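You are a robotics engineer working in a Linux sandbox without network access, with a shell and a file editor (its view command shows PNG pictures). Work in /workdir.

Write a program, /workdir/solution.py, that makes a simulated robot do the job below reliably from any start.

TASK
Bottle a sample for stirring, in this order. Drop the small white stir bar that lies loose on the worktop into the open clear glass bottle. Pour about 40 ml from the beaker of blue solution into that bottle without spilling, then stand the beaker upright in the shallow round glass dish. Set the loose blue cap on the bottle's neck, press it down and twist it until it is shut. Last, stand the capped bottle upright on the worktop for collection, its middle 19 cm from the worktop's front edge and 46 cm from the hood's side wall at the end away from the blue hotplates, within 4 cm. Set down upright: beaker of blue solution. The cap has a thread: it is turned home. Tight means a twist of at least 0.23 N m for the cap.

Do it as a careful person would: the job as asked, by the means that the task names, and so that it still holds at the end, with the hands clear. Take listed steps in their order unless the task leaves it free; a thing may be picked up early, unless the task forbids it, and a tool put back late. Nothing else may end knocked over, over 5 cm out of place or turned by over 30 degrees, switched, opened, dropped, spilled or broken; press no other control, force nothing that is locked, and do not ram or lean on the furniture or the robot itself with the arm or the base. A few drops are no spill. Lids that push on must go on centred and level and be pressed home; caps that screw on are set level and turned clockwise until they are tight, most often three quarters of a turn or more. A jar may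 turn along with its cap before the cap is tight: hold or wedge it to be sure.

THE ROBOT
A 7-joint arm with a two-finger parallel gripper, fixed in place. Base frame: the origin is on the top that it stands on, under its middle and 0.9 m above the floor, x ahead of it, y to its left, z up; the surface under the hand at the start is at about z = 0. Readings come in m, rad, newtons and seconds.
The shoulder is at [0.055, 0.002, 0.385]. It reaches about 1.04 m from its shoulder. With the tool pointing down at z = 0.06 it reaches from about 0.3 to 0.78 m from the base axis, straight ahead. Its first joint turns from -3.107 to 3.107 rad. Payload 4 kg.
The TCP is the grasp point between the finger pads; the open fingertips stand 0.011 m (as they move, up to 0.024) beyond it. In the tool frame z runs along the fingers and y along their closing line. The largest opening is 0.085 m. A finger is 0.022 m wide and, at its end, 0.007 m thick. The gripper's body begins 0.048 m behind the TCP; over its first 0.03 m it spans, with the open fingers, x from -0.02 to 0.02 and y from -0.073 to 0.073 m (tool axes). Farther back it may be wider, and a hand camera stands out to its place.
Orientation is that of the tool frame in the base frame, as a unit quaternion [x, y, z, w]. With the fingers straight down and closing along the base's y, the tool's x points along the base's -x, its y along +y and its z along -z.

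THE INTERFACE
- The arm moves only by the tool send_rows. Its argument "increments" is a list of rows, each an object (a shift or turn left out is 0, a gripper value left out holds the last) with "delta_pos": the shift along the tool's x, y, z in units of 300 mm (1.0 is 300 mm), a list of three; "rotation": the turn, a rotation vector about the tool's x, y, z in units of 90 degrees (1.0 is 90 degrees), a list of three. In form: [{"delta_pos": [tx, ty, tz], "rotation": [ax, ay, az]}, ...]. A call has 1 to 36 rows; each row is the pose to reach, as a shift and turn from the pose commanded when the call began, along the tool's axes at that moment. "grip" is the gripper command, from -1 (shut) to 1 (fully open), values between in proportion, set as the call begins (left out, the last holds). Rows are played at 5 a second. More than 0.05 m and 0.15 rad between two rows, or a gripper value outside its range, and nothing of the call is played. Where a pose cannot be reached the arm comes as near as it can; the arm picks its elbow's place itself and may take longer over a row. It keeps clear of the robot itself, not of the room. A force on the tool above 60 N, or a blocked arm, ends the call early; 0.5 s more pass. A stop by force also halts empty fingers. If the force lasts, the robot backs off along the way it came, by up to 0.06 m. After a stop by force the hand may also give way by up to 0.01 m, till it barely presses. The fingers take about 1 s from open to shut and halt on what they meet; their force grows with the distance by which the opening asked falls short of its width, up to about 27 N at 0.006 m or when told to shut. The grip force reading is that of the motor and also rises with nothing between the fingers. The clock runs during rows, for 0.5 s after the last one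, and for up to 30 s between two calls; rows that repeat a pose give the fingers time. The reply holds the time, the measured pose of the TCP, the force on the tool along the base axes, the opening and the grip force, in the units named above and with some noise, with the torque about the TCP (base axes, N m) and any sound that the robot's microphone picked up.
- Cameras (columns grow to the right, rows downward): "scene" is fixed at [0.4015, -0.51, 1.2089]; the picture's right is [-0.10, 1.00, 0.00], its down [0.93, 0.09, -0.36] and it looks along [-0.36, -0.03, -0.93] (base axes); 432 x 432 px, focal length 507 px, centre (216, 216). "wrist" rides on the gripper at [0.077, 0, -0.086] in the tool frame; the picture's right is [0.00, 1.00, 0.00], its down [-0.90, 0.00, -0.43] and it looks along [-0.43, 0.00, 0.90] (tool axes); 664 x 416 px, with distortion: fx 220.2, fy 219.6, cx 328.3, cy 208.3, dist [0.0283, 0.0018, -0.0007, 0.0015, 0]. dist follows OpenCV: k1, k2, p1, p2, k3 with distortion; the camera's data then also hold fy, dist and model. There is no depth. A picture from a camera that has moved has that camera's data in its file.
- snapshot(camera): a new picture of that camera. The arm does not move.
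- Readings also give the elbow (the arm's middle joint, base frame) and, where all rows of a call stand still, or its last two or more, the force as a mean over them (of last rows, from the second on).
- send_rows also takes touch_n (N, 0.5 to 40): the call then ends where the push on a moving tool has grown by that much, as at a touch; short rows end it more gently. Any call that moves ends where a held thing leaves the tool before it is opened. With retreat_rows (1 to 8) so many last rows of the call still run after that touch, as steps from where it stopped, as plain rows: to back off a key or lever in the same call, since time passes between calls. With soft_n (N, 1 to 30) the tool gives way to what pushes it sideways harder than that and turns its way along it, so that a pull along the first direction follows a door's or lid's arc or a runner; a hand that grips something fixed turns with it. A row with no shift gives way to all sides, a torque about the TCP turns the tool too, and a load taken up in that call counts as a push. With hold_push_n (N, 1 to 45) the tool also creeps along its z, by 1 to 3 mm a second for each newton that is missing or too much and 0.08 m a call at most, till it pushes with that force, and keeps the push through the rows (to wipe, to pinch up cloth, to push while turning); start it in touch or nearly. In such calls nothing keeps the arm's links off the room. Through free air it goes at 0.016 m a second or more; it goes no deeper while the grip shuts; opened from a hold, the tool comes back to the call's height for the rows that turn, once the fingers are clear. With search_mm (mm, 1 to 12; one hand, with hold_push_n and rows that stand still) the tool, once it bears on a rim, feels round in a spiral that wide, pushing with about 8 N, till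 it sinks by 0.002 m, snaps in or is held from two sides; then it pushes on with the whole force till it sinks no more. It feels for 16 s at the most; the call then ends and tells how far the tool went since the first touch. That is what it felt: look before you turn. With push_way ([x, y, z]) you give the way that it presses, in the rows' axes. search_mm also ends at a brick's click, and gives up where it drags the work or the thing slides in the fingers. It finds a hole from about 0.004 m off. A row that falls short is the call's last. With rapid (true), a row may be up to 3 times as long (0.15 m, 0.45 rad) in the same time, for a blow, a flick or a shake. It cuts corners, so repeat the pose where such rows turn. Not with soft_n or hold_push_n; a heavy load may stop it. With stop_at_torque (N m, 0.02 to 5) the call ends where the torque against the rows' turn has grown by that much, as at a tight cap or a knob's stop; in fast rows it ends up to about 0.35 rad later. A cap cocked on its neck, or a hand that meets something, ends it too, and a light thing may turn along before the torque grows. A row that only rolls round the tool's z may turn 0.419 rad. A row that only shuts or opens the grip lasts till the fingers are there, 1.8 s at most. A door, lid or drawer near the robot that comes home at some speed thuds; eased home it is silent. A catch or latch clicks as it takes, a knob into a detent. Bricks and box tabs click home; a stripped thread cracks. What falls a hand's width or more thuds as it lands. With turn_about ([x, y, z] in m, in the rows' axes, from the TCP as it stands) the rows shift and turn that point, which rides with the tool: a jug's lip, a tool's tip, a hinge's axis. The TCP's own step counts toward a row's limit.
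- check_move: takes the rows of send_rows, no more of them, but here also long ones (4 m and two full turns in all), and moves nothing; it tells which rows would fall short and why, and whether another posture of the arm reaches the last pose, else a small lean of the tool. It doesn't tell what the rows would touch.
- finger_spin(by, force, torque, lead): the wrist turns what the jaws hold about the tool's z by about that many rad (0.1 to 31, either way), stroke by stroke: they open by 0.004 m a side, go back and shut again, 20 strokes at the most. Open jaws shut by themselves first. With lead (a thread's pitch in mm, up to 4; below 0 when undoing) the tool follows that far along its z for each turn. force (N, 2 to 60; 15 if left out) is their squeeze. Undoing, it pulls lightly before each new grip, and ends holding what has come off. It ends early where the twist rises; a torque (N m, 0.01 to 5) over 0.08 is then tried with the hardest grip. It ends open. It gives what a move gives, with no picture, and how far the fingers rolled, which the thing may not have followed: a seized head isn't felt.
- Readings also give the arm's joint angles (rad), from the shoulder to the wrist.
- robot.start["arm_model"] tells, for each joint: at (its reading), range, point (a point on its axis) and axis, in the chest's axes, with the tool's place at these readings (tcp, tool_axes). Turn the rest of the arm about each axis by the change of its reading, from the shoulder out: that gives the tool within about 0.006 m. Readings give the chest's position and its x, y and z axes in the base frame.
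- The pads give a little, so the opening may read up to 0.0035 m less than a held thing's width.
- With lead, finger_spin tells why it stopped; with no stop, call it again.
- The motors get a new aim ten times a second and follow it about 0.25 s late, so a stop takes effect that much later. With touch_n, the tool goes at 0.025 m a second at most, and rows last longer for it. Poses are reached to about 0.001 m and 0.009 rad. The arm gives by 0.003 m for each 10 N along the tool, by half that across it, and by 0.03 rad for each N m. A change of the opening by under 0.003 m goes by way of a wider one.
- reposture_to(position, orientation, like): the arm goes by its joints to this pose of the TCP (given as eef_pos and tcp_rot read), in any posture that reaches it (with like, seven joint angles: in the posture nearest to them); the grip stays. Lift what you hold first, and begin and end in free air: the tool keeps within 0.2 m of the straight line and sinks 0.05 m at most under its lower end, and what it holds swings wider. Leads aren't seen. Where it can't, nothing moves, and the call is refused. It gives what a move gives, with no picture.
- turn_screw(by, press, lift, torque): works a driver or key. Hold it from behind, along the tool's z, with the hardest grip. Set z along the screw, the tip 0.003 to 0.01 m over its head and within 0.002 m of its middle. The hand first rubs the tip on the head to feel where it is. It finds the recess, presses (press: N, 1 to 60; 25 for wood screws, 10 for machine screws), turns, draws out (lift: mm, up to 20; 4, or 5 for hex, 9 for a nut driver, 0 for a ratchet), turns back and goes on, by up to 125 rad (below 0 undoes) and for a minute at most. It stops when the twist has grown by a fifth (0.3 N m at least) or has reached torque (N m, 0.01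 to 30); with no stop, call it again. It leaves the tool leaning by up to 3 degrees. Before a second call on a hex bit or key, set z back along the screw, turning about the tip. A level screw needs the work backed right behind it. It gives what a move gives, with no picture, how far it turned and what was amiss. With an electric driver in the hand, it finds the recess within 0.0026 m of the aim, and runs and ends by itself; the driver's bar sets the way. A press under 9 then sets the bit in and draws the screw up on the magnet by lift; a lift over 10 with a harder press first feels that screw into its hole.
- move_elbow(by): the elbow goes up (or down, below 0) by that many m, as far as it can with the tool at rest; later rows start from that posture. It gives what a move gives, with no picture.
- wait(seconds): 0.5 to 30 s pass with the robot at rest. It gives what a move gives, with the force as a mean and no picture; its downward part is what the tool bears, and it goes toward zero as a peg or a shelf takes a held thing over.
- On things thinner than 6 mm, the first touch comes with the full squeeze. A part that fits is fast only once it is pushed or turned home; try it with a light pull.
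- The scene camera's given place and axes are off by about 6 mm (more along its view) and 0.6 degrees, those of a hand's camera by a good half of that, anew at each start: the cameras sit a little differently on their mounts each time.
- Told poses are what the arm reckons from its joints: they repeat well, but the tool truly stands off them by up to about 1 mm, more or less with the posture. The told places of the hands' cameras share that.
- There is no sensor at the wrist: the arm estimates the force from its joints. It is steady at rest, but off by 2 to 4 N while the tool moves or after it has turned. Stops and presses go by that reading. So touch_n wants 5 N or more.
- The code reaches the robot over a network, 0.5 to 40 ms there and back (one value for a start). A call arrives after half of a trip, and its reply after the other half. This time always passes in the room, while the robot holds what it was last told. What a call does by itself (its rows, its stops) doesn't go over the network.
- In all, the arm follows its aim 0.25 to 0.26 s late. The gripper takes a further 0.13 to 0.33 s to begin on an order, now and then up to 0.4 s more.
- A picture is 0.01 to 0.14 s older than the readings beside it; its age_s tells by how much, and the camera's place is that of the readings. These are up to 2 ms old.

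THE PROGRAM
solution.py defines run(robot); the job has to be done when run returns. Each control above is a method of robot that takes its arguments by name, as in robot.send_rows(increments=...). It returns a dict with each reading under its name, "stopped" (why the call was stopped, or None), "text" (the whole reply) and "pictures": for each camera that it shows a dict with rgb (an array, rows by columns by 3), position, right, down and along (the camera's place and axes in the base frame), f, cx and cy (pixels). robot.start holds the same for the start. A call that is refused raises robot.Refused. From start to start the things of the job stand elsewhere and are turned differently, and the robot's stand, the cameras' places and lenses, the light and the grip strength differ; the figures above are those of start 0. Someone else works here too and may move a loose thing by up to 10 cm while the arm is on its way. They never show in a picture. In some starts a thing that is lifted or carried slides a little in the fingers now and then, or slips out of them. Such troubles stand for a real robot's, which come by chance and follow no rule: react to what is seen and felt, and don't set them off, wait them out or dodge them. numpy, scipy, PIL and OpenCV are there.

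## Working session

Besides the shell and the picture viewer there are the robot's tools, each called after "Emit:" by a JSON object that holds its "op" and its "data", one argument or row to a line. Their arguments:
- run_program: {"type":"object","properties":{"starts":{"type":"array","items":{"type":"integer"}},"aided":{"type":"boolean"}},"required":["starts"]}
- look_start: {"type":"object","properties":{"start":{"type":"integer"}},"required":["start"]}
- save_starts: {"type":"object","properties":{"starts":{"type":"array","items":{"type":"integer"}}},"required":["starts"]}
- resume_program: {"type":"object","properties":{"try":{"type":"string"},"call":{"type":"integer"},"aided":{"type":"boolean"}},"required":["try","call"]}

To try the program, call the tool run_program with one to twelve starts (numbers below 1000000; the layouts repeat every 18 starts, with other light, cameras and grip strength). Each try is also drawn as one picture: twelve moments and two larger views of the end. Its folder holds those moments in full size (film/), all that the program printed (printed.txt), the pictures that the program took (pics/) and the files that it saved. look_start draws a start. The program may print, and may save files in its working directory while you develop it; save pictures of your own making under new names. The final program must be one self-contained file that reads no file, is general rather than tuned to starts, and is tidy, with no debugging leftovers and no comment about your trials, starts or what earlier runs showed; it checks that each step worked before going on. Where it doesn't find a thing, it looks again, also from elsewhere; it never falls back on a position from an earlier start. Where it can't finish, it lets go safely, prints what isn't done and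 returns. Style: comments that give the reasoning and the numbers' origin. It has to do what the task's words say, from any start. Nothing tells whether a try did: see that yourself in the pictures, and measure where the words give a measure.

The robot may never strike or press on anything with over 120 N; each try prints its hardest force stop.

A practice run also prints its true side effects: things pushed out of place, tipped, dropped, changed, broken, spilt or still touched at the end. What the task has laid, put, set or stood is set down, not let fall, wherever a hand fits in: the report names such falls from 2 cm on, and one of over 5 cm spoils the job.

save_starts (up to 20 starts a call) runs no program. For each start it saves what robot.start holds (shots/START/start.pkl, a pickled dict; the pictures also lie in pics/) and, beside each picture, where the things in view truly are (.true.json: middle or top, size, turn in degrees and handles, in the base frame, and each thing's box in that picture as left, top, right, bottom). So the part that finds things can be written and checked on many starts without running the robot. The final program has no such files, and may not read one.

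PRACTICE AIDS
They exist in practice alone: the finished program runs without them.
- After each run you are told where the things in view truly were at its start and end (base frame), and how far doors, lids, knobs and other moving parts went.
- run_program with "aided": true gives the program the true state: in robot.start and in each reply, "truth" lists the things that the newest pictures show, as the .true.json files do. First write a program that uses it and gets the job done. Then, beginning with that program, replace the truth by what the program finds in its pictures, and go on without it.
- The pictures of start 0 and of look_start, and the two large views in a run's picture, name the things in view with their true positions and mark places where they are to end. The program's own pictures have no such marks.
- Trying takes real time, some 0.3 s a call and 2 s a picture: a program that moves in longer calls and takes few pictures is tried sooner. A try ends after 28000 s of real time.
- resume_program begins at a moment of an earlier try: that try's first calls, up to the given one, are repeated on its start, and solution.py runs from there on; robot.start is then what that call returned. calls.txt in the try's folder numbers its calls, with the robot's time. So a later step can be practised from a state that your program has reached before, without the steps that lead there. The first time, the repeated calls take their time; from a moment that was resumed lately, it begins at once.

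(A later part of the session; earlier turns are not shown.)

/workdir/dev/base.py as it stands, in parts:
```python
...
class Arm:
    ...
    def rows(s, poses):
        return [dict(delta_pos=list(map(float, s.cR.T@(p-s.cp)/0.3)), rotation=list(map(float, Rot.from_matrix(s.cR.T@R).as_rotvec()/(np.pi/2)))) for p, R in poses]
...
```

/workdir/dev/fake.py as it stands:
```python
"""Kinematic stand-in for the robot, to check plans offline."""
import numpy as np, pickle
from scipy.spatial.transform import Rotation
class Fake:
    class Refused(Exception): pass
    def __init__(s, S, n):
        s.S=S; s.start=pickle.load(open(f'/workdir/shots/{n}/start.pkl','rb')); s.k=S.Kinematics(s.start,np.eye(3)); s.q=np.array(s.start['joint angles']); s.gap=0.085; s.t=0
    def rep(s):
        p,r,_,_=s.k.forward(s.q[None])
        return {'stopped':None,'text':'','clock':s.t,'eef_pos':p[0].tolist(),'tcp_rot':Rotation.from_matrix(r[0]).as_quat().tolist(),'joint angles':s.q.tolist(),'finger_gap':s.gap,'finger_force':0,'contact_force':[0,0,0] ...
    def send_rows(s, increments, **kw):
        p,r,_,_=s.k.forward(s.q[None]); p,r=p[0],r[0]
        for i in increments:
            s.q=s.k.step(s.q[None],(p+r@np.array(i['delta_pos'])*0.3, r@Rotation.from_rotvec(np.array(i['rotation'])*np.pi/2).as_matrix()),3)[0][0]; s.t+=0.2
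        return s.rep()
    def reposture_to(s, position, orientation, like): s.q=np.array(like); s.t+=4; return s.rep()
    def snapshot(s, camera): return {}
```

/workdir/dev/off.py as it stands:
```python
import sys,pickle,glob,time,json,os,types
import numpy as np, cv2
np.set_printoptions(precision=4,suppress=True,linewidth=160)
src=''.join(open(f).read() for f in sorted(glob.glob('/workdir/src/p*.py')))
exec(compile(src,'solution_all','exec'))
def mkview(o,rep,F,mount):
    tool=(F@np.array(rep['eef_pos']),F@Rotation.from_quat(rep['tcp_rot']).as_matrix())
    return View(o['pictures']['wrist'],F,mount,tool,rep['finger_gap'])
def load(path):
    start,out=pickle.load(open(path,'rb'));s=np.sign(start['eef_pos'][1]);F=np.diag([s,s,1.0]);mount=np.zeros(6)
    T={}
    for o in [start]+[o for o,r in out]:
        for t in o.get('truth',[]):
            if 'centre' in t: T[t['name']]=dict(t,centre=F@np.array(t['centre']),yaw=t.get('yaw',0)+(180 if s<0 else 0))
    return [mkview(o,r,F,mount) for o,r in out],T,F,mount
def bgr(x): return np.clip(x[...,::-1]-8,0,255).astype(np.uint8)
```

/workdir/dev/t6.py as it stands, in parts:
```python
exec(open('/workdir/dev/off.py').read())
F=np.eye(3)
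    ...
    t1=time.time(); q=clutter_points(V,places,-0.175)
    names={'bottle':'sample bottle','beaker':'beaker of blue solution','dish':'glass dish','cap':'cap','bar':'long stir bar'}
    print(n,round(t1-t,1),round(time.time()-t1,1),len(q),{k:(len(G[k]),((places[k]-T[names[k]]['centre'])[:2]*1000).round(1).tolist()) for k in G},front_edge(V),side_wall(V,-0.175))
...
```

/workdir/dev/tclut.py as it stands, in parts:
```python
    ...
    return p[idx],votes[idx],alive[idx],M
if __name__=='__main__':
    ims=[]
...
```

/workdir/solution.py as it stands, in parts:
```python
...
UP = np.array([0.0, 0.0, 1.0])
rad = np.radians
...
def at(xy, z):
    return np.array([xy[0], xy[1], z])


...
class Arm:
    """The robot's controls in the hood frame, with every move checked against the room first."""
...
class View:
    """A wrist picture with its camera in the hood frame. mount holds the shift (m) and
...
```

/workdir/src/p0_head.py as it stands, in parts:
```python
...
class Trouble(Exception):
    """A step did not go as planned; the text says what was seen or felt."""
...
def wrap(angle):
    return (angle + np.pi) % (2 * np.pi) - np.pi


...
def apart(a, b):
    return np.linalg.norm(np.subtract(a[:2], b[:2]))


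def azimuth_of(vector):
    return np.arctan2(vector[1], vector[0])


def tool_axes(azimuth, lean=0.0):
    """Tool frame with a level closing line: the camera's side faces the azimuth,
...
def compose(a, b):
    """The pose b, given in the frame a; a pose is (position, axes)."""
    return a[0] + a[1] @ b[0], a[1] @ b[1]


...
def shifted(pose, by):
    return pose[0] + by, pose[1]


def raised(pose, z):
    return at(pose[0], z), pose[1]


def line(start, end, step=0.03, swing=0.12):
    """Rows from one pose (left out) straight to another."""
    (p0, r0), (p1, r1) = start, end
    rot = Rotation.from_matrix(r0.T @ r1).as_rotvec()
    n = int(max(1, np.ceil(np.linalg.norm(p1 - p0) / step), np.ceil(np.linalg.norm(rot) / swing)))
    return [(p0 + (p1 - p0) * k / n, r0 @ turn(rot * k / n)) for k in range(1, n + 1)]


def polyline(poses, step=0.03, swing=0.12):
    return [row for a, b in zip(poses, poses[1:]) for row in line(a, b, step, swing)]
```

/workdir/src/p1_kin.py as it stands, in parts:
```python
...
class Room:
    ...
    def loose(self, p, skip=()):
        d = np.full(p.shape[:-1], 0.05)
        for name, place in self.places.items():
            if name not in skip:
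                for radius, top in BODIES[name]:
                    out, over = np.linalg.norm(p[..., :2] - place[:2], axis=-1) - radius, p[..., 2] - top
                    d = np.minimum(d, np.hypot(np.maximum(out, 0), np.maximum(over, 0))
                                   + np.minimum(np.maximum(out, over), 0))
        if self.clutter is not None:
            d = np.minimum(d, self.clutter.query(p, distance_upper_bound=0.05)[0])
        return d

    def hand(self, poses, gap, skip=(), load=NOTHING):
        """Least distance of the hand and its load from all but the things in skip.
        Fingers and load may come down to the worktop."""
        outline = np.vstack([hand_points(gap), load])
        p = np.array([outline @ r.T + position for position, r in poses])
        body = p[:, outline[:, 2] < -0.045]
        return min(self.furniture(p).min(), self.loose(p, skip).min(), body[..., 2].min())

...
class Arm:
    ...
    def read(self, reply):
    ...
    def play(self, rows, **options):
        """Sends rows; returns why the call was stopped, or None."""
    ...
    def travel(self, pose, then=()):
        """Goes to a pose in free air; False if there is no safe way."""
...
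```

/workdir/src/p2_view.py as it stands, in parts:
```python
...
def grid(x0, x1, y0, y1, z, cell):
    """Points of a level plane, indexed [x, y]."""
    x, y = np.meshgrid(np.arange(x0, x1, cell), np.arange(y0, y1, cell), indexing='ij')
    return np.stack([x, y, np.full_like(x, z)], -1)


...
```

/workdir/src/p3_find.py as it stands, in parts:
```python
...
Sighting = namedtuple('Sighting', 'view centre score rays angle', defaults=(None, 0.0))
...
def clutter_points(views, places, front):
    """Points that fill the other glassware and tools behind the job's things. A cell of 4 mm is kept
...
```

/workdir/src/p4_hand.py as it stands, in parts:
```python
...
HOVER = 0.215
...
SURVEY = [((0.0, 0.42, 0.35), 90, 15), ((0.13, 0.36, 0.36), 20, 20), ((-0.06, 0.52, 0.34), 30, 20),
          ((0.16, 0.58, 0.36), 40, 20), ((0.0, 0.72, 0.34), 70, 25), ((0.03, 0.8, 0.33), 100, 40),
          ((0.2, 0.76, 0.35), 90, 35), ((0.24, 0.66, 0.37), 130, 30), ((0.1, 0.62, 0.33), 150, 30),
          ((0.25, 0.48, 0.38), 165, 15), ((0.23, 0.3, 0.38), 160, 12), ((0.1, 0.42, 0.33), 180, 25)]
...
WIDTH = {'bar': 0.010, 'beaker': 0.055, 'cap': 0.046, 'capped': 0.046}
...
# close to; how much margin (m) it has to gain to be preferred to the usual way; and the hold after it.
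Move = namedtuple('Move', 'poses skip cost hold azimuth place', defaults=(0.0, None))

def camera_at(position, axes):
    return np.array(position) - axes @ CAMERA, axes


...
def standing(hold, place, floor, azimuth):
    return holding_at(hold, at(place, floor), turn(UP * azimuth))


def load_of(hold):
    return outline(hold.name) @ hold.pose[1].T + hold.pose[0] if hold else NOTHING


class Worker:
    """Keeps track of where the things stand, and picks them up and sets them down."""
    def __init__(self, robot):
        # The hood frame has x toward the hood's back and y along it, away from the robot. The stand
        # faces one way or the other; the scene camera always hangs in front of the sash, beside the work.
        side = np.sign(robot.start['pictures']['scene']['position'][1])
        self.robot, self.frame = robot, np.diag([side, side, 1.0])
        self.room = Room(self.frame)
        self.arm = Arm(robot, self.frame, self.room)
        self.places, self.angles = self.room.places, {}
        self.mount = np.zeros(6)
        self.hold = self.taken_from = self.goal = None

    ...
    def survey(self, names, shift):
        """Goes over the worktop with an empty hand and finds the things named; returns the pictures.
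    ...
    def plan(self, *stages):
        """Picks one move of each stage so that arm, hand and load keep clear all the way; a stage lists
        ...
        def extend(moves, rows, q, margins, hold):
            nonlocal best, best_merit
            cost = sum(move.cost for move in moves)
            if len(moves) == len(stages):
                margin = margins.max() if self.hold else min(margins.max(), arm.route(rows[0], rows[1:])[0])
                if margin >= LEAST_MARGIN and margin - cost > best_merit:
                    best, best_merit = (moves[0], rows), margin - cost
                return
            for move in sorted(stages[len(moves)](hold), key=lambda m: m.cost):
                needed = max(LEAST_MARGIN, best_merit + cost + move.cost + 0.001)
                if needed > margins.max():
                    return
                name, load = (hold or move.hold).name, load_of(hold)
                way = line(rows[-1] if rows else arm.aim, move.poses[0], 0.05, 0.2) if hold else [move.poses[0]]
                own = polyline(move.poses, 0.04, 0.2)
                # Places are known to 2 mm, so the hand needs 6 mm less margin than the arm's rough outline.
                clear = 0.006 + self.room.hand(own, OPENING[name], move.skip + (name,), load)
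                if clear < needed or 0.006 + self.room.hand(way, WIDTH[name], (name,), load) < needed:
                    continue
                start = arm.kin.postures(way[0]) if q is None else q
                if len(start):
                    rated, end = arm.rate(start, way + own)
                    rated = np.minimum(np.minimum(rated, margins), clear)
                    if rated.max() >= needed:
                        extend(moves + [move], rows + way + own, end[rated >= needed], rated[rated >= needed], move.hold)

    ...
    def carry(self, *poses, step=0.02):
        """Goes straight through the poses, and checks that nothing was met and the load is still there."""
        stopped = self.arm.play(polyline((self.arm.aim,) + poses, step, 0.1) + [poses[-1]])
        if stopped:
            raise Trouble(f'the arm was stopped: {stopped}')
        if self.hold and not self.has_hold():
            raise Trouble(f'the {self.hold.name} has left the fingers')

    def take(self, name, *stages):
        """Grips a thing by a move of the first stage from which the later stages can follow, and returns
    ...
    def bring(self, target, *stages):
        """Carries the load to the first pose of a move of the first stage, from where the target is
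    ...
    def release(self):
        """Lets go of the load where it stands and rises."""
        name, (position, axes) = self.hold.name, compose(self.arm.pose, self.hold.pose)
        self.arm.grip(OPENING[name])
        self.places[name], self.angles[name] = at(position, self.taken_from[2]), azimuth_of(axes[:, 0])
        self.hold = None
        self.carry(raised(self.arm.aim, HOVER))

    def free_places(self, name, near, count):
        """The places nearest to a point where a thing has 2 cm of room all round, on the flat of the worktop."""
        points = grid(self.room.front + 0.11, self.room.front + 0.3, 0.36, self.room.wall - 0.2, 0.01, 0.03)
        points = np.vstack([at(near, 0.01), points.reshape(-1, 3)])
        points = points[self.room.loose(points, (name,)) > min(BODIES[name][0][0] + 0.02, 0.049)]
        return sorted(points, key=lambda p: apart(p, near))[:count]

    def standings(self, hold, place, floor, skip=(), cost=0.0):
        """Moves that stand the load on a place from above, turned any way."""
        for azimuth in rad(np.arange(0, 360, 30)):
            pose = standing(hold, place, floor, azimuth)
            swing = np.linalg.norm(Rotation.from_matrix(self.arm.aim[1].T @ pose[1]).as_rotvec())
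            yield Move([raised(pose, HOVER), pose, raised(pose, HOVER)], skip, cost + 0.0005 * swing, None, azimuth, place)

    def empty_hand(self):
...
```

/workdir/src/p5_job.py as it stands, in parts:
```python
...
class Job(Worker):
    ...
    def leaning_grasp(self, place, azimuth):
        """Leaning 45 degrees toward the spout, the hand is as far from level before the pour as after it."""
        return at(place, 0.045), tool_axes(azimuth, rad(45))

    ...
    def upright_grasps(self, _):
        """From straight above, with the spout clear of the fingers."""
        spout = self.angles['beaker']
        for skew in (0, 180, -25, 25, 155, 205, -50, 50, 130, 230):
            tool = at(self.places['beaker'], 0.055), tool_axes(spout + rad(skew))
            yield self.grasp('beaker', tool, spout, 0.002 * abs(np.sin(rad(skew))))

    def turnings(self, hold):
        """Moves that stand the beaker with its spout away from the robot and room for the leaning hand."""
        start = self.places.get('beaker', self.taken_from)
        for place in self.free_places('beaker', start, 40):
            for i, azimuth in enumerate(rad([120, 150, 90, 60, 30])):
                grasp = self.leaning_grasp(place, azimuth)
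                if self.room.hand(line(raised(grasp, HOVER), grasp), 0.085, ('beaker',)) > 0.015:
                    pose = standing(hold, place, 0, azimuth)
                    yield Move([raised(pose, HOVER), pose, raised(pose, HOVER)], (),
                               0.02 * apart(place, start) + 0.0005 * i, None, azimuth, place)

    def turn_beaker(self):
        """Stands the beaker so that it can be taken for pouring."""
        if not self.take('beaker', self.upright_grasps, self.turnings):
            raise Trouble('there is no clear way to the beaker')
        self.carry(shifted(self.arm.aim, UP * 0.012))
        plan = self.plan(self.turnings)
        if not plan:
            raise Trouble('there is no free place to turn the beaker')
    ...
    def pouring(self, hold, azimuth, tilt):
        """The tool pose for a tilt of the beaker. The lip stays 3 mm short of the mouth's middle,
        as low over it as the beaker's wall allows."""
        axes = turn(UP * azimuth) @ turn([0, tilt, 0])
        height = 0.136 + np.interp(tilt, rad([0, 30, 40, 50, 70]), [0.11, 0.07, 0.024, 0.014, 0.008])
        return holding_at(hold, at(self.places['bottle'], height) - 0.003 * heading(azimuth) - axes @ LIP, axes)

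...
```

```bash
cd /workdir && python3 - <<'E'
def sub(path, a, b):
    s=open(path).read(); assert s.count(a)==1,(path,a,s.count(a)); open(path,'w').write(s.replace(a,b))
sub('src/p4_hand.py',"""the scene camera always hangs in front of the sash, beside the work.
        side = np.sign(robot.start['pictures']['scene']['position'][1])""","""the scene camera hangs in front of the sash.
        side = -np.sign(robot.start['pictures']['scene']['position'][0])""")
E
cat > dev/tplan.py <<'E'
# offline: plan every errand on the true layouts with a kinematic stand-in
exec(open('/workdir/dev/off.py').read())
sys.path.insert(0,'/workdir/dev')
from fake import Fake
S=types.SimpleNamespace(**globals())
NAMES={'bottle':'sample bottle','beaker':'beaker of blue solution','dish':'glass dish','cap':'cap','bar':'long stir bar'}
TOP={'bottle':0.138,'beaker':0.077,'dish':0.0155,'cap':0.027,'bar':0.007}
if not os.path.exists('/tmp/clut.npy'):
    V,T,F,m=load('runs/017_start1/survey.pkl'); np.save('/tmp/clut.npy',clutter_points(V,{k:T[v]['centre'] for k,v in NAMES.items()},-0.175))
def truth(n):
    T={}
    for f in glob.glob(f'/workdir/shots/{n}/pics/*.true.json'):
        d=json.load(open(f))
        for t in (d if isinstance(d,list) else d['things']): T[t['name']]=t
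    return T
def make(n):
    job=Job(Fake(S,n)); T=truth(n); s=job.frame[0,0]; dy=0.05 if n in (7,16) else 0
    T.setdefault('cap',{'centre':[0.01*s,(0.62+dy)*s,0],'yaw':0}); T.setdefault('long stir bar',{'centre':[0,0.35*s,0],'yaw':0})
    for k,v in NAMES.items():
        job.places[k]=at(job.frame@T[v]['centre'],TOP[k]); job.angles[k]=rad(T[v]['yaw']+(180 if s<0 else 0)+(180 if k=='beaker' else 0))
    job.room.wall=1.065+dy; job.room.front=-0.17; job.goal=np.array([0.02,0.605+dy,0]); job.room.clutter=cKDTree(np.load('/tmp/clut.npy')+[0,dy,0])
    for p,a,l in SURVEY: job.arm.travel(camera_at(p,tool_axes(rad(a),rad(l))))
    job.undisturbed=lambda t: True
    job.look=lambda: None
    job.sight=lambda v,n: Sighting(None,job.places[n],1,None)
    def grip(g): job.robot.gap=g if g else job.want; job.arm.play([job.arm.aim])
    job.arm.grip=grip
    return job
def desc(m): 
    R=m.poses[1][1]; return 'az%.0f lean%.0f c%.4f'%(np.degrees(azimuth_of(R[:,1]))-90 if 0 else np.degrees(azimuth_of(R[:,0])),np.degrees(np.arcsin(R[2,0])),m.cost)
def errand(job,name,*st):
    job.want=WIDTH[name]; t=time.time(); m=job.take(name,*st); print('  take',name,m and desc(m),'%.1fs'%(time.time()-t),end=';',flush=True); return m
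def go(job,target,*st):
    job.carry(raised(job.arm.aim,HOVER)); t=time.time(); m=job.bring(target,*st); print(' to',target,desc(m),'%.1fs'%(time.time()-t),end=';',flush=True); job.carry(*m.poses); return m
def whole(job):
    assert errand(job,'bar',job.bar_grasps,job.bar_drops); go(job,'bottle',job.bar_drops); job.hold=None; job.arm.grip(0.085); print()
    if not errand(job,'beaker',job.pouring_grasps,job.pours,job.dish_moves):
        t=time.time(); p=job.places['beaker']; job.turn_beaker(); print(' turned',np.degrees(job.angles['beaker']).round(),(job.places['beaker']-p).round(3),'%.1fs'%(time.time()-t))
        assert errand(job,'beaker',job.pouring_grasps,job.pours,job.dish_moves)
    go(job,'bottle',job.pours,job.dish_moves); m=go(job,'dish',job.dish_moves); job.release(); print()
    assert errand(job,'cap',job.cap_grasps,job.cap_moves); go(job,'bottle',job.cap_moves); job.release(); del job.places['cap']; job.places['capped']=at(job.places.pop('bottle'),0.144)
    m=errand(job,'capped',job.strokes); print(np.degrees(m.azimuth),end=''); job.carry(*m.poses[2:4]); job.release()
    assert errand(job,'capped',job.bottle_grasps,job.deliveries); job.carry(shifted(job.arm.aim,UP*0.012)); print(desc(job.plan(job.deliveries)[0]))
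if __name__=='__main__':
  for n in map(int,sys.argv[1:]):
    job=make(n); print(n,'spout',np.degrees(wrap(job.angles['beaker'])).round())
    try: whole(job)
    except (Trouble,AssertionError) as e: print('  FAIL',repr(e))
E
export OMP_NUM_THREADS=1 OPENBLAS_NUM_THREADS=1; python3 dev/tplan.py 0 > /tmp/o0; (python3 dev/tplan.py 1 3 4 5 6 7 8 9 > /tmp/o1 2>&1 &  python3 dev/tplan.py 10 11 12 13 14 15 16 17 > /tmp/o2 2>&1; wait); cat /tmp/o0 /tmp/o1 /tmp/o2
```

```text
0 spout -70.0
  take bar az128 lean12 c0.0014 2.1s; to bottle az120 lean72 c0.0000 0.2s;
  take beaker None 0.1s; turned 120.0 [-0.  0.  0.] 3.7s
  take beaker az120 lean45 c0.0000 1.1s; to bottle az120 lean45 c0.0000 0.3s; to dish az120 lean45 c0.0000 0.0s;
  take cap az0 lean0 c0.0000 1.1s; to bottle az90 lean0 c0.0008 0.1s;  take capped az0 lean0 c0.0000 1.5s;170.0  take capped az0 lean0 c0.0000 0.8s;az0 lean0 c0.0000
1 spout 18.0
  take bar az170 lean0 c0.0000 0.9s; to bottle az180 lean60 c0.0000 0.2s;
  take beaker None 0.0s; turned 90.0 [ 0.009 -0.001  0.   ] 3.0s
  take beaker az90 lean45 c0.0000 2.3s; to bottle az140 lean45 c0.0000 0.2s; to dish az120 lean45 c0.0002 0.1s;
  take cap az60 lean0 c0.0000 0.3s; to bottle az60 lean0 c0.0000 0.0s;  take capped az120 lean0 c0.0000 3.4s;170.0  take capped az0 lean0 c0.0000 0.2s;az0 lean0 c0.0000
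3 spout -69.0
  take bar az-163 lean0 c0.0000 0.4s; to bottle az160 lean60 c0.0000 0.2s;
  take beaker None 0.0s; turned 30.0 [-0.  0.  0.] 5.0s
  take beaker az45 lean45 c0.0022 2.4s; to bottle az35 lean45 c0.0000 0.2s; to dish az75 lean45 c0.0003 0.1s;
  take cap az60 lean0 c0.0000 0.3s; to bottle az60 lean0 c0.0000 0.0s;  take capped az100 lean0 c0.0000 2.2s;170.0  take capped az0 lean0 c0.0000 0.2s;az0 lean0 c0.0000
4 spout 99.0
  take bar az-154 lean0 c0.0000 1.0s; to bottle az160 lean60 c0.0000 0.2s;
  take beaker az99 lean45 c0.0000 1.5s; to bottle az40 lean45 c0.0000 0.1s; to dish az60 lean45 c0.0002 0.1s;
  take cap az0 lean0 c0.0000 0.2s; to bottle az0 lean0 c0.0000 0.0s;  take capped az0 lean0 c0.0000 0.2s;170.0  take capped az0 lean0 c0.0000 1.7s;az0 lean0 c0.0000
5 spout 88.0
  take bar az143 lean-12 c0.0014 2.2s; to bottle az0 lean48 c0.0000 0.1s;
  take beaker az88 lean45 c0.0000 3.6s; to bottle az20 lean45 c0.0000 0.2s; to dish az30 lean45 c0.0001 0.1s;
  take cap az0 lean0 c0.0000 0.3s; to bottle az0 lean0 c0.0000 0.0s;  take capped az100 lean0 c0.0000 4.8s;170.0  take capped az0 lean0 c0.0000 0.2s;az0 lean0 c0.0000
6 spout 107.0
  take bar az-99 lean0 c0.0000 1.4s; to bottle az160 lean60 c0.0000 0.3s;
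  take beaker az107 lean45 c0.0000 3.7s; to bottle az-160 lean45 c0.0000 0.8s; to dish az150 lean45 c0.0004 0.1s;
  take cap az0 lean0 c0.0000 0.4s; to bottle az0 lean0 c0.0000 0.0s;  take capped az100 lean0 c0.0000 4.4s;170.0  take capped az0 lean0 c0.0000 0.2s;az0 lean0 c0.0000
7 spout -37.0
  take bar az-75 lean0 c0.0000 1.3s; to bottle az140 lean60 c0.0000 0.2s;
  take beaker None 0.0s;  FAIL Trouble('there is no clear way to the beaker')
8 spout -102.0
  take bar az129 lean-12 c0.0014 1.5s; to bottle az40 lean48 c0.0000 0.1s;
  take beaker None 0.0s;  FAIL Trouble('there is no clear way to the beaker')
9 spout 173.0
  take bar az-41 lean-24 c0.0029 2.2s; to bottle az0 lean36 c0.0000 0.1s;
  take beaker az173 lean45 c0.0000 3.7s; to bottle az180 lean45 c0.0000 0.4s; to dish az150 lean45 c0.0003 0.1s;
  take cap az60 lean0 c0.0000 3.9s; to bottle az60 lean0 c0.0000 0.0s;  take capped az0 lean0 c0.0000 0.2s;170.0  take capped az0 lean0 c0.0000 1.0s;az0 lean0 c0.0000
10 spout 158.0
  take bar az109 lean-12 c0.0014 2.9s; to bottle az140 lean48 c0.0000 0.1s;
  take beaker az128 lean45 c0.0045 1.1s; to bottle az-150 lean45 c0.0000 0.6s; to dish az120 lean45 c0.0008 0.2s;
  take cap az0 lean0 c0.0000 0.3s; to bottle az0 lean0 c0.0000 0.0s;  take capped az120 lean0 c0.0000 4.8s;170.0  take capped az0 lean0 c0.0000 0.1s;az0 lean0 c0.0000
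11 spout -174.0
  take bar az-167 lean0 c0.0000 1.9s; to bottle az20 lean60 c0.0000 0.1s;
  take beaker az171 lean45 c0.0022 2.1s; to bottle az165 lean45 c0.0000 0.4s; to dish az105 lean45 c0.0005 0.1s;
  take cap az60 lean0 c0.0000 0.6s; to bottle az60 lean0 c0.0000 0.0s;  take capped az0 lean0 c0.0000 1.1s;170.0  take capped az0 lean0 c0.0000 0.7s;az0 lean0 c0.0000
12 spout -34.0
  take bar az-177 lean0 c0.0000 1.5s; to bottle az20 lean60 c0.0000 0.1s;
  take beaker None 0.0s; turned 150.0 [ 0. -0.  0.] 5.9s
  take beaker az150 lean45 c0.0000 0.8s; to bottle az-0 lean45 c0.0000 0.2s; to dish az60 lean45 c0.0005 0.1s;
  take cap az60 lean0 c0.0000 0.4s; to bottle az60 lean0 c0.0000 0.0s;  take capped az0 lean0 c0.0000 0.4s;170.0  take capped az0 lean0 c0.0000 1.6s;az0 lean0 c0.0000
13 spout -139.0
  take bar az-150 lean0 c0.0036 2.8s; to bottle az160 lean60 c0.0000 0.2s;
  take beaker None 0.0s; turned 120.0 [ 0. -0.  0.] 5.1s
  take beaker None 0.6s;  FAIL AssertionError()
14 spout -110.0
  take bar az172 lean0 c0.0000 3.9s; to bottle az160 lean60 c0.0000 0.2s;
  take beaker None 0.0s;  FAIL Trouble('there is no clear way to the beaker')
15 spout 54.0
  take bar az180 lean0 c0.0000 3.9s; to bottle az120 lean60 c0.0000 0.3s;
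  take beaker az54 lean45 c0.0000 0.7s; to bottle az0 lean45 c0.0000 0.1s; to dish az30 lean45 c0.0003 0.1s;
  take cap az60 lean0 c0.0000 0.5s; to bottle az60 lean0 c0.0000 0.1s;  take capped az0 lean0 c0.0000 0.5s;170.0  take capped az0 lean0 c0.0000 2.4s;az0 lean0 c0.0000
16 spout 140.0
  take bar az-88 lean0 c0.0000 1.2s; to bottle az140 lean60 c0.0000 0.2s;
  take beaker az125 lean45 c0.0022 2.5s; to bottle az125 lean45 c0.0000 0.3s; to dish az135 lean45 c0.0001 0.1s;
  take cap az60 lean0 c0.0000 0.4s; to bottle az60 lean0 c0.0000 0.0s;  take capped az100 lean0 c0.0000 2.8s;170.0  take capped az0 lean0 c0.0000 0.3s;az0 lean0 c0.0000
17 spout 98.0
  take bar az133 lean-24 c0.0065 7.6s; to bottle az120 lean36 c0.0000 0.1s;
  take beaker az128 lean45 c0.0045 1.3s; to bottle az130 lean45 c0.0000 0.1s; to dish az120 lean45 c0.0001 0.0s;
  take cap az60 lean-10 c0.0040 0.5s; to bottle az60 lean-10 c0.0000 0.0s;  take capped az100 lean0 c0.0000 3.1s;170.0  take capped az0 lean0 c0.0000 0.3s;az0 lean0 c0.0000
```

```bash
cd /workdir && python3 - <<'E'
def sub(path, a, b):
    s=open(path).read(); assert s.count(a)==1,(path,a,s.count(a)); open(path,'w').write(s.replace(a,b))
p='src/p5_job.py'
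sub(p,'''        """From straight above, with the spout clear of the fingers."""
        spout = self.angles['beaker']
        for skew in (0, 180, -25, 25, 155, 205, -50, 50, 130, 230):
            tool = at(self.places['beaker'], 0.055), tool_axes(spout + rad(skew))
            yield self.grasp('beaker', tool, spout, 0.002 * abs(np.sin(rad(skew))))
''','''        """With the spout clear of the fingers: from straight above, or leaning where that is out of reach."""
        spout = self.angles['beaker']
        for skew in rad([0, 180, -25, 25, 155, 205, -50, 50, 130, 230]):
            for lean in (0, 20, 40):
                tool = at(self.places['beaker'], 0.055 - 0.0002 * lean), tool_axes(spout + skew, rad(lean))
                yield self.grasp('beaker', tool, spout, 0.001 * abs(np.sin(skew)) + 0.00003 * lean)
''')
sub(p,'''        """Moves that stand the beaker with its spout away from the robot and room for the leaning hand."""
        start = self.places.get('beaker', self.taken_from)
        for place in self.free_places('beaker', start, 40):
            for i, azimuth in enumerate(rad([120, 150, 90, 60, 30])):
                grasp = self.leaning_grasp(place, azimuth)
                if self.room.hand(line(raised(grasp, HOVER), grasp), 0.085, ('beaker',)) > 0.015:
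                    pose = standing(hold, place, 0, azimuth)
                    yield Move([raised(pose, HOVER), pose, raised(pose, HOVER)], (),
                               0.02 * apart(place, start) + 0.0005 * i, None, azimuth, place)

    def turn_beaker(self):
        """Stands the beaker so that it can be taken for pouring."""
        if not self.take('beaker', self.upright_grasps, self.turnings):
            raise Trouble('there is no clear way to the beaker')
        self.carry(shifted(self.arm.aim, UP * 0.012))
        plan = self.plan(self.turnings)
''','''        """Places and spout directions, near the beaker, that leave the leaning hand room and easy reach."""
        start = self.places['beaker']
        for place in self.free_places('beaker', np.array([start[0], np.clip(start[1], 0.55, 0.75)]), 30):
            for i, azimuth in enumerate(rad([120, 150, 90, 60, 180, 30])):
                grasp = self.leaning_grasp(place, azimuth)
                if (place[1] > 0.54 and abs(wrap(azimuth - self.angles['beaker'])) > rad(20)
                        and self.room.hand(line(raised(grasp, HOVER), grasp, 0.05), 0.085, ('beaker',)) > 0.015):
                    yield 0.015 * apart(place, start) + 0.0005 * i, place, azimuth

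    def turn_beaker(self):
        """Stands the beaker so that it can be taken for pouring."""
        stands = sorted(self.pouring_stands(), key=lambda stand: stand[0])[:40]

        def turnings(hold):
            return [stand_move(hold, place, 0, azimuth, (), cost) for cost, place, azimuth in stands]

        if not self.take('beaker', self.upright_grasps, turnings):
            raise Trouble('there is no clear way to the beaker')
        self.carry(shifted(self.arm.aim, UP * 0.012))
        plan = self.plan(turnings)
''')
sub(p,"def turnings(self, hold):\n        \"\"\"Places","def pouring_stands(self):\n        \"\"\"Places")
p='src/p4_hand.py'
sub(p,'''            pose = standing(hold, place, floor, azimuth)
            swing = np.linalg.norm(Rotation.from_matrix(self.arm.aim[1].T @ pose[1]).as_rotvec())
            yield Move([raised(pose, HOVER), pose, raised(pose, HOVER)], skip, cost + 0.0005 * swing, None, azimuth, place)
''','''            swing = abs(wrap(azimuth - azimuth_of(self.arm.aim[1] @ hold.pose[1][:, 0])))
            yield stand_move(hold, place, floor, azimuth, skip, cost + 0.0005 * swing)
''')
sub(p,'''def load_of(hold):''','''def stand_move(hold, place, floor, azimuth, skip, cost):
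    pose = standing(hold, place, floor, azimuth)
    return Move([raised(pose, HOVER), pose, raised(pose, HOVER)], skip, cost, None, azimuth)


def load_of(hold):''')
sub(p,"'poses skip cost hold azimuth place', defaults=(0.0, None))","'poses skip cost hold azimuth')")
E
export OMP_NUM_THREADS=1 OPENBLAS_NUM_THREADS=1; (python3 dev/tplan.py 7 8 0 1 > /tmp/o1 2>&1 &  python3 dev/tplan.py 13 14 3 12 > /tmp/o2 2>&1; wait); cat /tmp/o1 /tmp/o2 | grep -v "take cap\|take bar"
```

```text
7 spout -37.0
  take beaker None 0.0s;  FAIL Trouble('there is no clear way to the beaker')
8 spout -102.0
  take beaker None 0.1s; turned 150.0 [-0.014 -0.055  0.   ] 5.6s
  take beaker az150 lean45 c0.0000 5.4s; to bottle az180 lean45 c0.0000 0.6s; to dish az120 lean45 c0.0005 0.2s;
0 spout -70.0
  take beaker None 0.0s; turned 120.0 [-0.  0.  0.] 1.6s
  take beaker az120 lean45 c0.0000 1.4s; to bottle az120 lean45 c0.0000 0.3s; to dish az120 lean45 c0.0000 0.0s;
1 spout 18.0
  take beaker None 0.1s; turned 120.0 [0.009 0.059 0.   ] 1.8s
  take beaker az120 lean45 c0.0000 3.1s; to bottle az140 lean45 c0.0000 0.6s; to dish az120 lean45 c0.0002 0.1s;
13 spout -139.0
  take beaker None 0.1s;  FAIL Trouble('there is no free place to turn the beaker')
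14 spout -110.0
  take beaker None 0.1s; turned 150.0 [-0.018 -0.072  0.   ] 6.5s
  take beaker az135 lean45 c0.0022 4.7s; to bottle az-175 lean45 c0.0000 0.5s; to dish az105 lean45 c0.0007 0.2s;
3 spout -69.0
  take beaker None 0.0s; turned 120.0 [0.017 0.196 0.   ] 1.8s
  take beaker az120 lean45 c0.0000 2.8s; to bottle az180 lean45 c0.0000 0.3s; to dish az120 lean45 c0.0005 0.2s;
12 spout -34.0
  take beaker None 0.0s; turned 150.0 [ 0. -0.  0.] 5.1s
  take beaker az150 lean45 c0.0000 1.2s; to bottle az-0 lean45 c0.0000 0.2s; to dish az60 lean45 c0.0005 0.1s;
```

```bash
cd /workdir && python3 - <<'E'
def sub(path, a, b):
    s=open(path).read(); assert s.count(a)==1,(path,a,s.count(a)); open(path,'w').write(s.replace(a,b))
p='src/p4_hand.py'
sub(p,'''        """The places nearest to a point where a thing has 2 cm of room all round, on the flat of the worktop."""
        points = grid(self.room.front + 0.11, self.room.front + 0.3, 0.36, self.room.wall - 0.2, 0.01, 0.03)
        points = np.vstack([at(near, 0.01), points.reshape(-1, 3)])
        points = points[self.room.loose(points, (name,)) > min(BODIES[name][0][0] + 0.02, 0.049)]
        return sorted(points, key=lambda p: apart(p, near))[:count]
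''','''        """Places on the flat of the worktop, 5 cm apart and nearest first, where a thing has 18 mm of room all round."""
        points = grid(self.room.front + 0.1, self.room.front + 0.3, 0.36, self.room.wall - 0.2, 0.01, 0.015)
        points = np.vstack([at(near, 0.01), points.reshape(-1, 3)])
        points = points[self.room.loose(points, (name,)) > BODIES[name][0][0] + 0.018]
        places = []
        for point in sorted(points, key=lambda p: apart(p, near)):
            if all(apart(point, place) > 0.05 for place in places):
                places.append(point)
        return places[:count]
''')
sub(p,'''                way = line(rows[-1] if rows else arm.aim, move.poses[0], 0.05, 0.2) if hold else [move.poses[0]]
''','''                way = [move.poses[0]]
                if hold:
                    last = rows[-1] if rows else arm.aim
                    way = polyline([last, raised(last, max(last[0][2], way[0][0][2])), way[0]], 0.04, 0.2)
''')
p='src/p1_kin.py'
sub(p,"d = np.full(p.shape[:-1], 0.05)","d = np.full(p.shape[:-1], 0.06)")
sub(p,"distance_upper_bound=0.05)[0])","distance_upper_bound=0.06)[0])")
p='src/p5_job.py'
sub(p,"np.clip(start[1], 0.55, 0.75)]), 30)","np.clip(start[1], 0.55, 0.75)]), 14)")
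sub(p,"stands = sorted(self.pouring_stands(), key=lambda stand: stand[0])[:40]","stands = list(self.pouring_stands())")
E
export OMP_NUM_THREADS=1 OPENBLAS_NUM_THREADS=1; (python3 dev/tplan.py 7 8 0 1 > /tmp/o1 2>&1 &  python3 dev/tplan.py 13 14 3 12 > /tmp/o2 2>&1; wait); cat /tmp/o1 /tmp/o2 | grep -v "take cap\|take bar"
```

```text
7 spout -37.0
  take beaker None 0.0s; turned 30.0 [-0.072 -0.121  0.   ] 10.4s
  take beaker az30 lean45 c0.0000 2.9s; to bottle az40 lean45 c0.0000 0.5s; to dish az90 lean45 c0.0004 0.2s;
8 spout -102.0
  take beaker None 0.0s; turned 150.0 [-0.009 -0.055  0.   ] 3.1s
  take beaker az150 lean45 c0.0000 5.4s; to bottle az-180 lean45 c0.0000 0.6s; to dish az120 lean45 c0.0005 0.2s;
0 spout -70.0
  take beaker None 0.0s; turned 120.0 [-0.  0.  0.] 1.4s
  take beaker az120 lean45 c0.0000 1.4s; to bottle az120 lean45 c0.0000 0.4s; to dish az120 lean45 c0.0000 0.1s;
1 spout 18.0
  take beaker None 0.1s; turned 120.0 [-0.001  0.089  0.   ] 1.6s
  take beaker az120 lean45 c0.0000 2.7s; to bottle az140 lean45 c0.0000 0.4s; to dish az120 lean45 c0.0002 0.1s;
13 spout -139.0
  take beaker None 0.1s; turned 120.0 [0.08 0.2  0.  ] 2.0s
  take beaker az120 lean45 c0.0000 1.8s; to bottle az140 lean45 c0.0000 0.3s; to dish az120 lean45 c0.0002 0.2s;
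14 spout -110.0
  take beaker None 0.1s; turned 150.0 [-0.028 -0.102  0.   ] 8.1s
  take beaker az165 lean45 c0.0022 5.4s; to bottle az135 lean45 c0.0000 0.4s; to dish az105 lean45 c0.0003 0.1s;
3 spout -69.0
  take beaker None 0.1s; turned 150.0 [0.007 0.166 0.   ] 1.7s
  take beaker az150 lean45 c0.0000 3.2s; to bottle az-180 lean45 c0.0000 0.6s; to dish az120 lean45 c0.0005 0.1s;
12 spout -34.0
  take beaker None 0.0s; turned 150.0 [ 0. -0.  0.] 3.3s
  take beaker az150 lean45 c0.0000 1.0s; to bottle az-0 lean45 c0.0000 0.3s; to dish az60 lean45 c0.0005 0.2s;
```

```bash
cd /workdir && cat > dev/log.py <<'E'


# ---- development logging
import pickle as _pk, time as _tm, traceback as _tb
_NAMES={'bottle':'sample bottle','beaker':'beaker of blue solution','dish':'glass dish','cap':'cap','bar':'long stir bar','capped':'cap'}
_SKIP=('clock','eef_pos','tcp_rot','contact_force','torque','finger_gap','finger_force','elbow','chest position','chest axes',"joints allow a turn about the tool's z of",'joint angles','mean force','truth')
_L=open('log.txt','w'); _S={'n':0,'truth':{},'t0':_tm.time()}
def _log(*a): print(*a,file=_L,flush=True)
_print=print
def print(*a,**k):
    _print(*a,**k)
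    if 'file' not in k: _log('>>',*a)
_read=Arm.read
def _r(self,reply):
    _read(self,reply); _S['clock']=reply['clock']
    ex=[l[:200] for l in reply['text'].split('\n') if l.split(':')[0] not in _SKIP and l.strip()]
    R=self.pose[1]
    _log('  %.1f'%reply['clock'],np.round(self.pose[0],4).tolist(),'az%.0f l%.0f'%(np.degrees(azimuth_of(R[:,0])),np.degrees(np.arcsin(R[2,0]))),'gap',reply['finger_gap'],'ff',reply['finger_force'],'F',np.round(self.force,1).tolist(),'Tz',reply['torque'][2],*ex)
    return reply
Arm.read=_r
def _look(self):
    o=self.robot.snapshot(camera='wrist'); _S['n']+=1
    _S['truth']={t['name']:t for t in o.get('truth',[])}
    args=(o['pictures']['wrist'],self.frame,self.mount,self.arm.pose,self.arm.gap,load_of(self.hold))
    _pk.dump((args,dict(self.places),tuple(self.hold) if self.hold else None,_S['truth']),open('v%03d.pkl'%_S['n'],'wb'))
    e=[]
    for k,p in self.places.items():
        t=_S['truth'].get(_NAMES[k])
        if t: e.append('%s%s'%(k,np.round(1000*(p-self.frame@t['centre'])[:2]).astype(int).tolist()))
    if self.hold and _NAMES[self.hold.name] in _S['truth']:
        t=_S['truth'][_NAMES[self.hold.name]]; b,R=compose(self.arm.pose,self.hold.pose); c=b+R[:,2]*{'bar':0.005,'cap':0.013,'beaker':0.038,'capped':0.129}[self.hold.name]
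        e.append('HELD %s yaw %s/%.0f tilt %s/%.0f'%(np.round(1000*(c-self.frame@t['centre']),1).tolist(),t['yaw'],np.degrees(azimuth_of(self.frame@R[:,0])),t['tilt'],np.degrees(np.arccos(R[2,2]))))
    _log('LOOK',_S['n'],*e)
    return View(*args)
Worker.look=_look
def _wrap(cls,name,show=lambda r:''):
    f=getattr(cls,name)
    def g(self,*a,**k):
        t=_tm.process_time(); _log('CALL',name,[x for x in a if isinstance(x,(str,float,int))])
        r=f(self,*a,**k); _log('END',name,show(r),'%.1fs'%(_tm.process_time()-t)); return r
    setattr(cls,name,g)
for _n in ('seek','take','bring','release','empty_hand'): _wrap(Worker,_n)
for _n in ('undisturbed','feel_down'): _wrap(Worker,_n,lambda r:r)
_wrap(Worker,'sight',lambda r:r and (np.round(r.centre,4).tolist(),round(r.score,2)))
_wrap(Worker,'plan',lambda r:r and 'cost %.4f'%r[0].cost)
_wrap(Job,'gauge',lambda r:round(r,1))
_ft=Job.find_things
def _f(self,*a):
    try: _ft(self,*a)
    finally: _log('FOUND',{k:np.round(v[:2],4).tolist() for k,v in self.places.items()},{k:round(np.degrees(v)) for k,v in self.angles.items()},'mount',np.round(self.mount*1000,1).tolist(),'goal',self.goal)
Job.find_things=_f
_run=run
def run(robot):
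    try: _run(robot)
    except Exception: _log(_tb.format_exc()); raise
    _print('clock',_S['clock'],'looks',_S['n'],'real %.0f cpu %.0f'%(_tm.time()-_S['t0'],_tm.process_time()))
E
cat src/p*.py dev/log.py > solution.py
```

```text
(no output)
```

Emit:
{"op": "run_program", "data": {
  "starts": [6],
  "aided": true
}}

```text
start 6: the program ran to its end; ended at 433 s after 198 calls; force stops 0; side effects: none; picture: runs/018_start6/film.png
truly, at the start (base frame, m): long stir bar middle [-0.037, 0.408, 0.005], turned 81.0 degrees; sample bottle middle [0.031, 0.496, 0.068], turned 170.0 degrees; beaker of blue solution middle [0.058, 0.72, 0.038], turned -73.0 degrees; glass dish middle [-0.041, 0.772, 0.007], turned 178.0 degrees; hood worktop front top [0.015, 0.41, 0.0], turned -90.0 degrees; conical flask middle [0.21, 0.38, 0.073], turned -90.0 degrees; lab beaker middle [0.21, 0.26, 0.048], turned -50.0 degrees
truly, at the end (base frame, m): sample bottle middle [0.021, 0.604, 0.068], turned 143.0 degrees; beaker of blue solution middle [-0.04, 0.772, 0.042], turned -30.0 degrees; glass dish middle [-0.041, 0.772, 0.007], turned 178.0 degrees; hood worktop front top [0.015, 0.41, 0.0], turned -90.0 degrees; cap middle [0.021, 0.604, 0.129], turned 179.0 degrees; teaspoon middle [0.18, 0.75, 0.007], turned -85.0 degrees; conical flask middle [0.21, 0.38, 0.073], turned -90.0 degrees; jar lid middle [0.31, 0.775, 0.09], turned -90.0 degrees; digital scale tare button middle [0.174, 0.865, 0.019], slid to -0.0 (shut 0.0, open 0.002); sponge middle [0.325, 0.635, 0.016]; cork ring middle [0.335, 0.52, 0.015], turned -90.0 degrees; small funnel middle [0.33, 0.38, 0.048], turned -90.0 degrees; lab beaker middle [0.21, 0.26, 0.048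], turned -50.0 degrees; digital scale middle [0.26, 0.92, 0.009], turned -90.0 degrees
truly, parts that move: water valve turns from 0 (shut) to 180 (open) degrees: 0 at the start, 0 to 0 on the way, 0 at the end; digital scale tare button slides from 0 (shut) to 2 (open) mm: -0 at the start, -0 to -0 on the way, -0 at the end; hood fan switch turns from -11 (shut) to 11 (open) degrees: 11 at the start, 11 to 11 on the way, 11 at the end; hood light switch turns from -11 (shut) to 11 (open) degrees: 11 at the start, 11 to 11 on the way, 11 at the end; dial turns from 0 (shut) to 355 (open) degrees: 0 at the start, 0 to 0 on the way, 0 at the end; nitrogen valve turns from 0 (shut) to 180 (open) degrees: 0 at the start, 0 to 0 on the way, 0 at the end
Next: drop the stir bar into the bottle.
Next: pour 40 ml into the bottle.
Next: stand the beaker in the dish.
Next: set the cap on the bottle.
Next: tighten the cap.
stroke push 27 sunk 1.00 1.00 z 0.1421 twist 0.05
stroke push 27 sunk 0.90 1.40 z 0.1408 twist -0.02
stroke push 32 sunk 0.90 1.10 z 0.1413 twist 0.42
stroke push 33 sunk 9.90 5.90 z 0.1267 twist 0.41
stroke push 33 sunk 10.40 5.30 z 0.1279 twist 0.42
Next: stand the bottle at its place.
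Done, with 40 ml poured.
clock 433.3 looks 51 real 806 cpu 72
```

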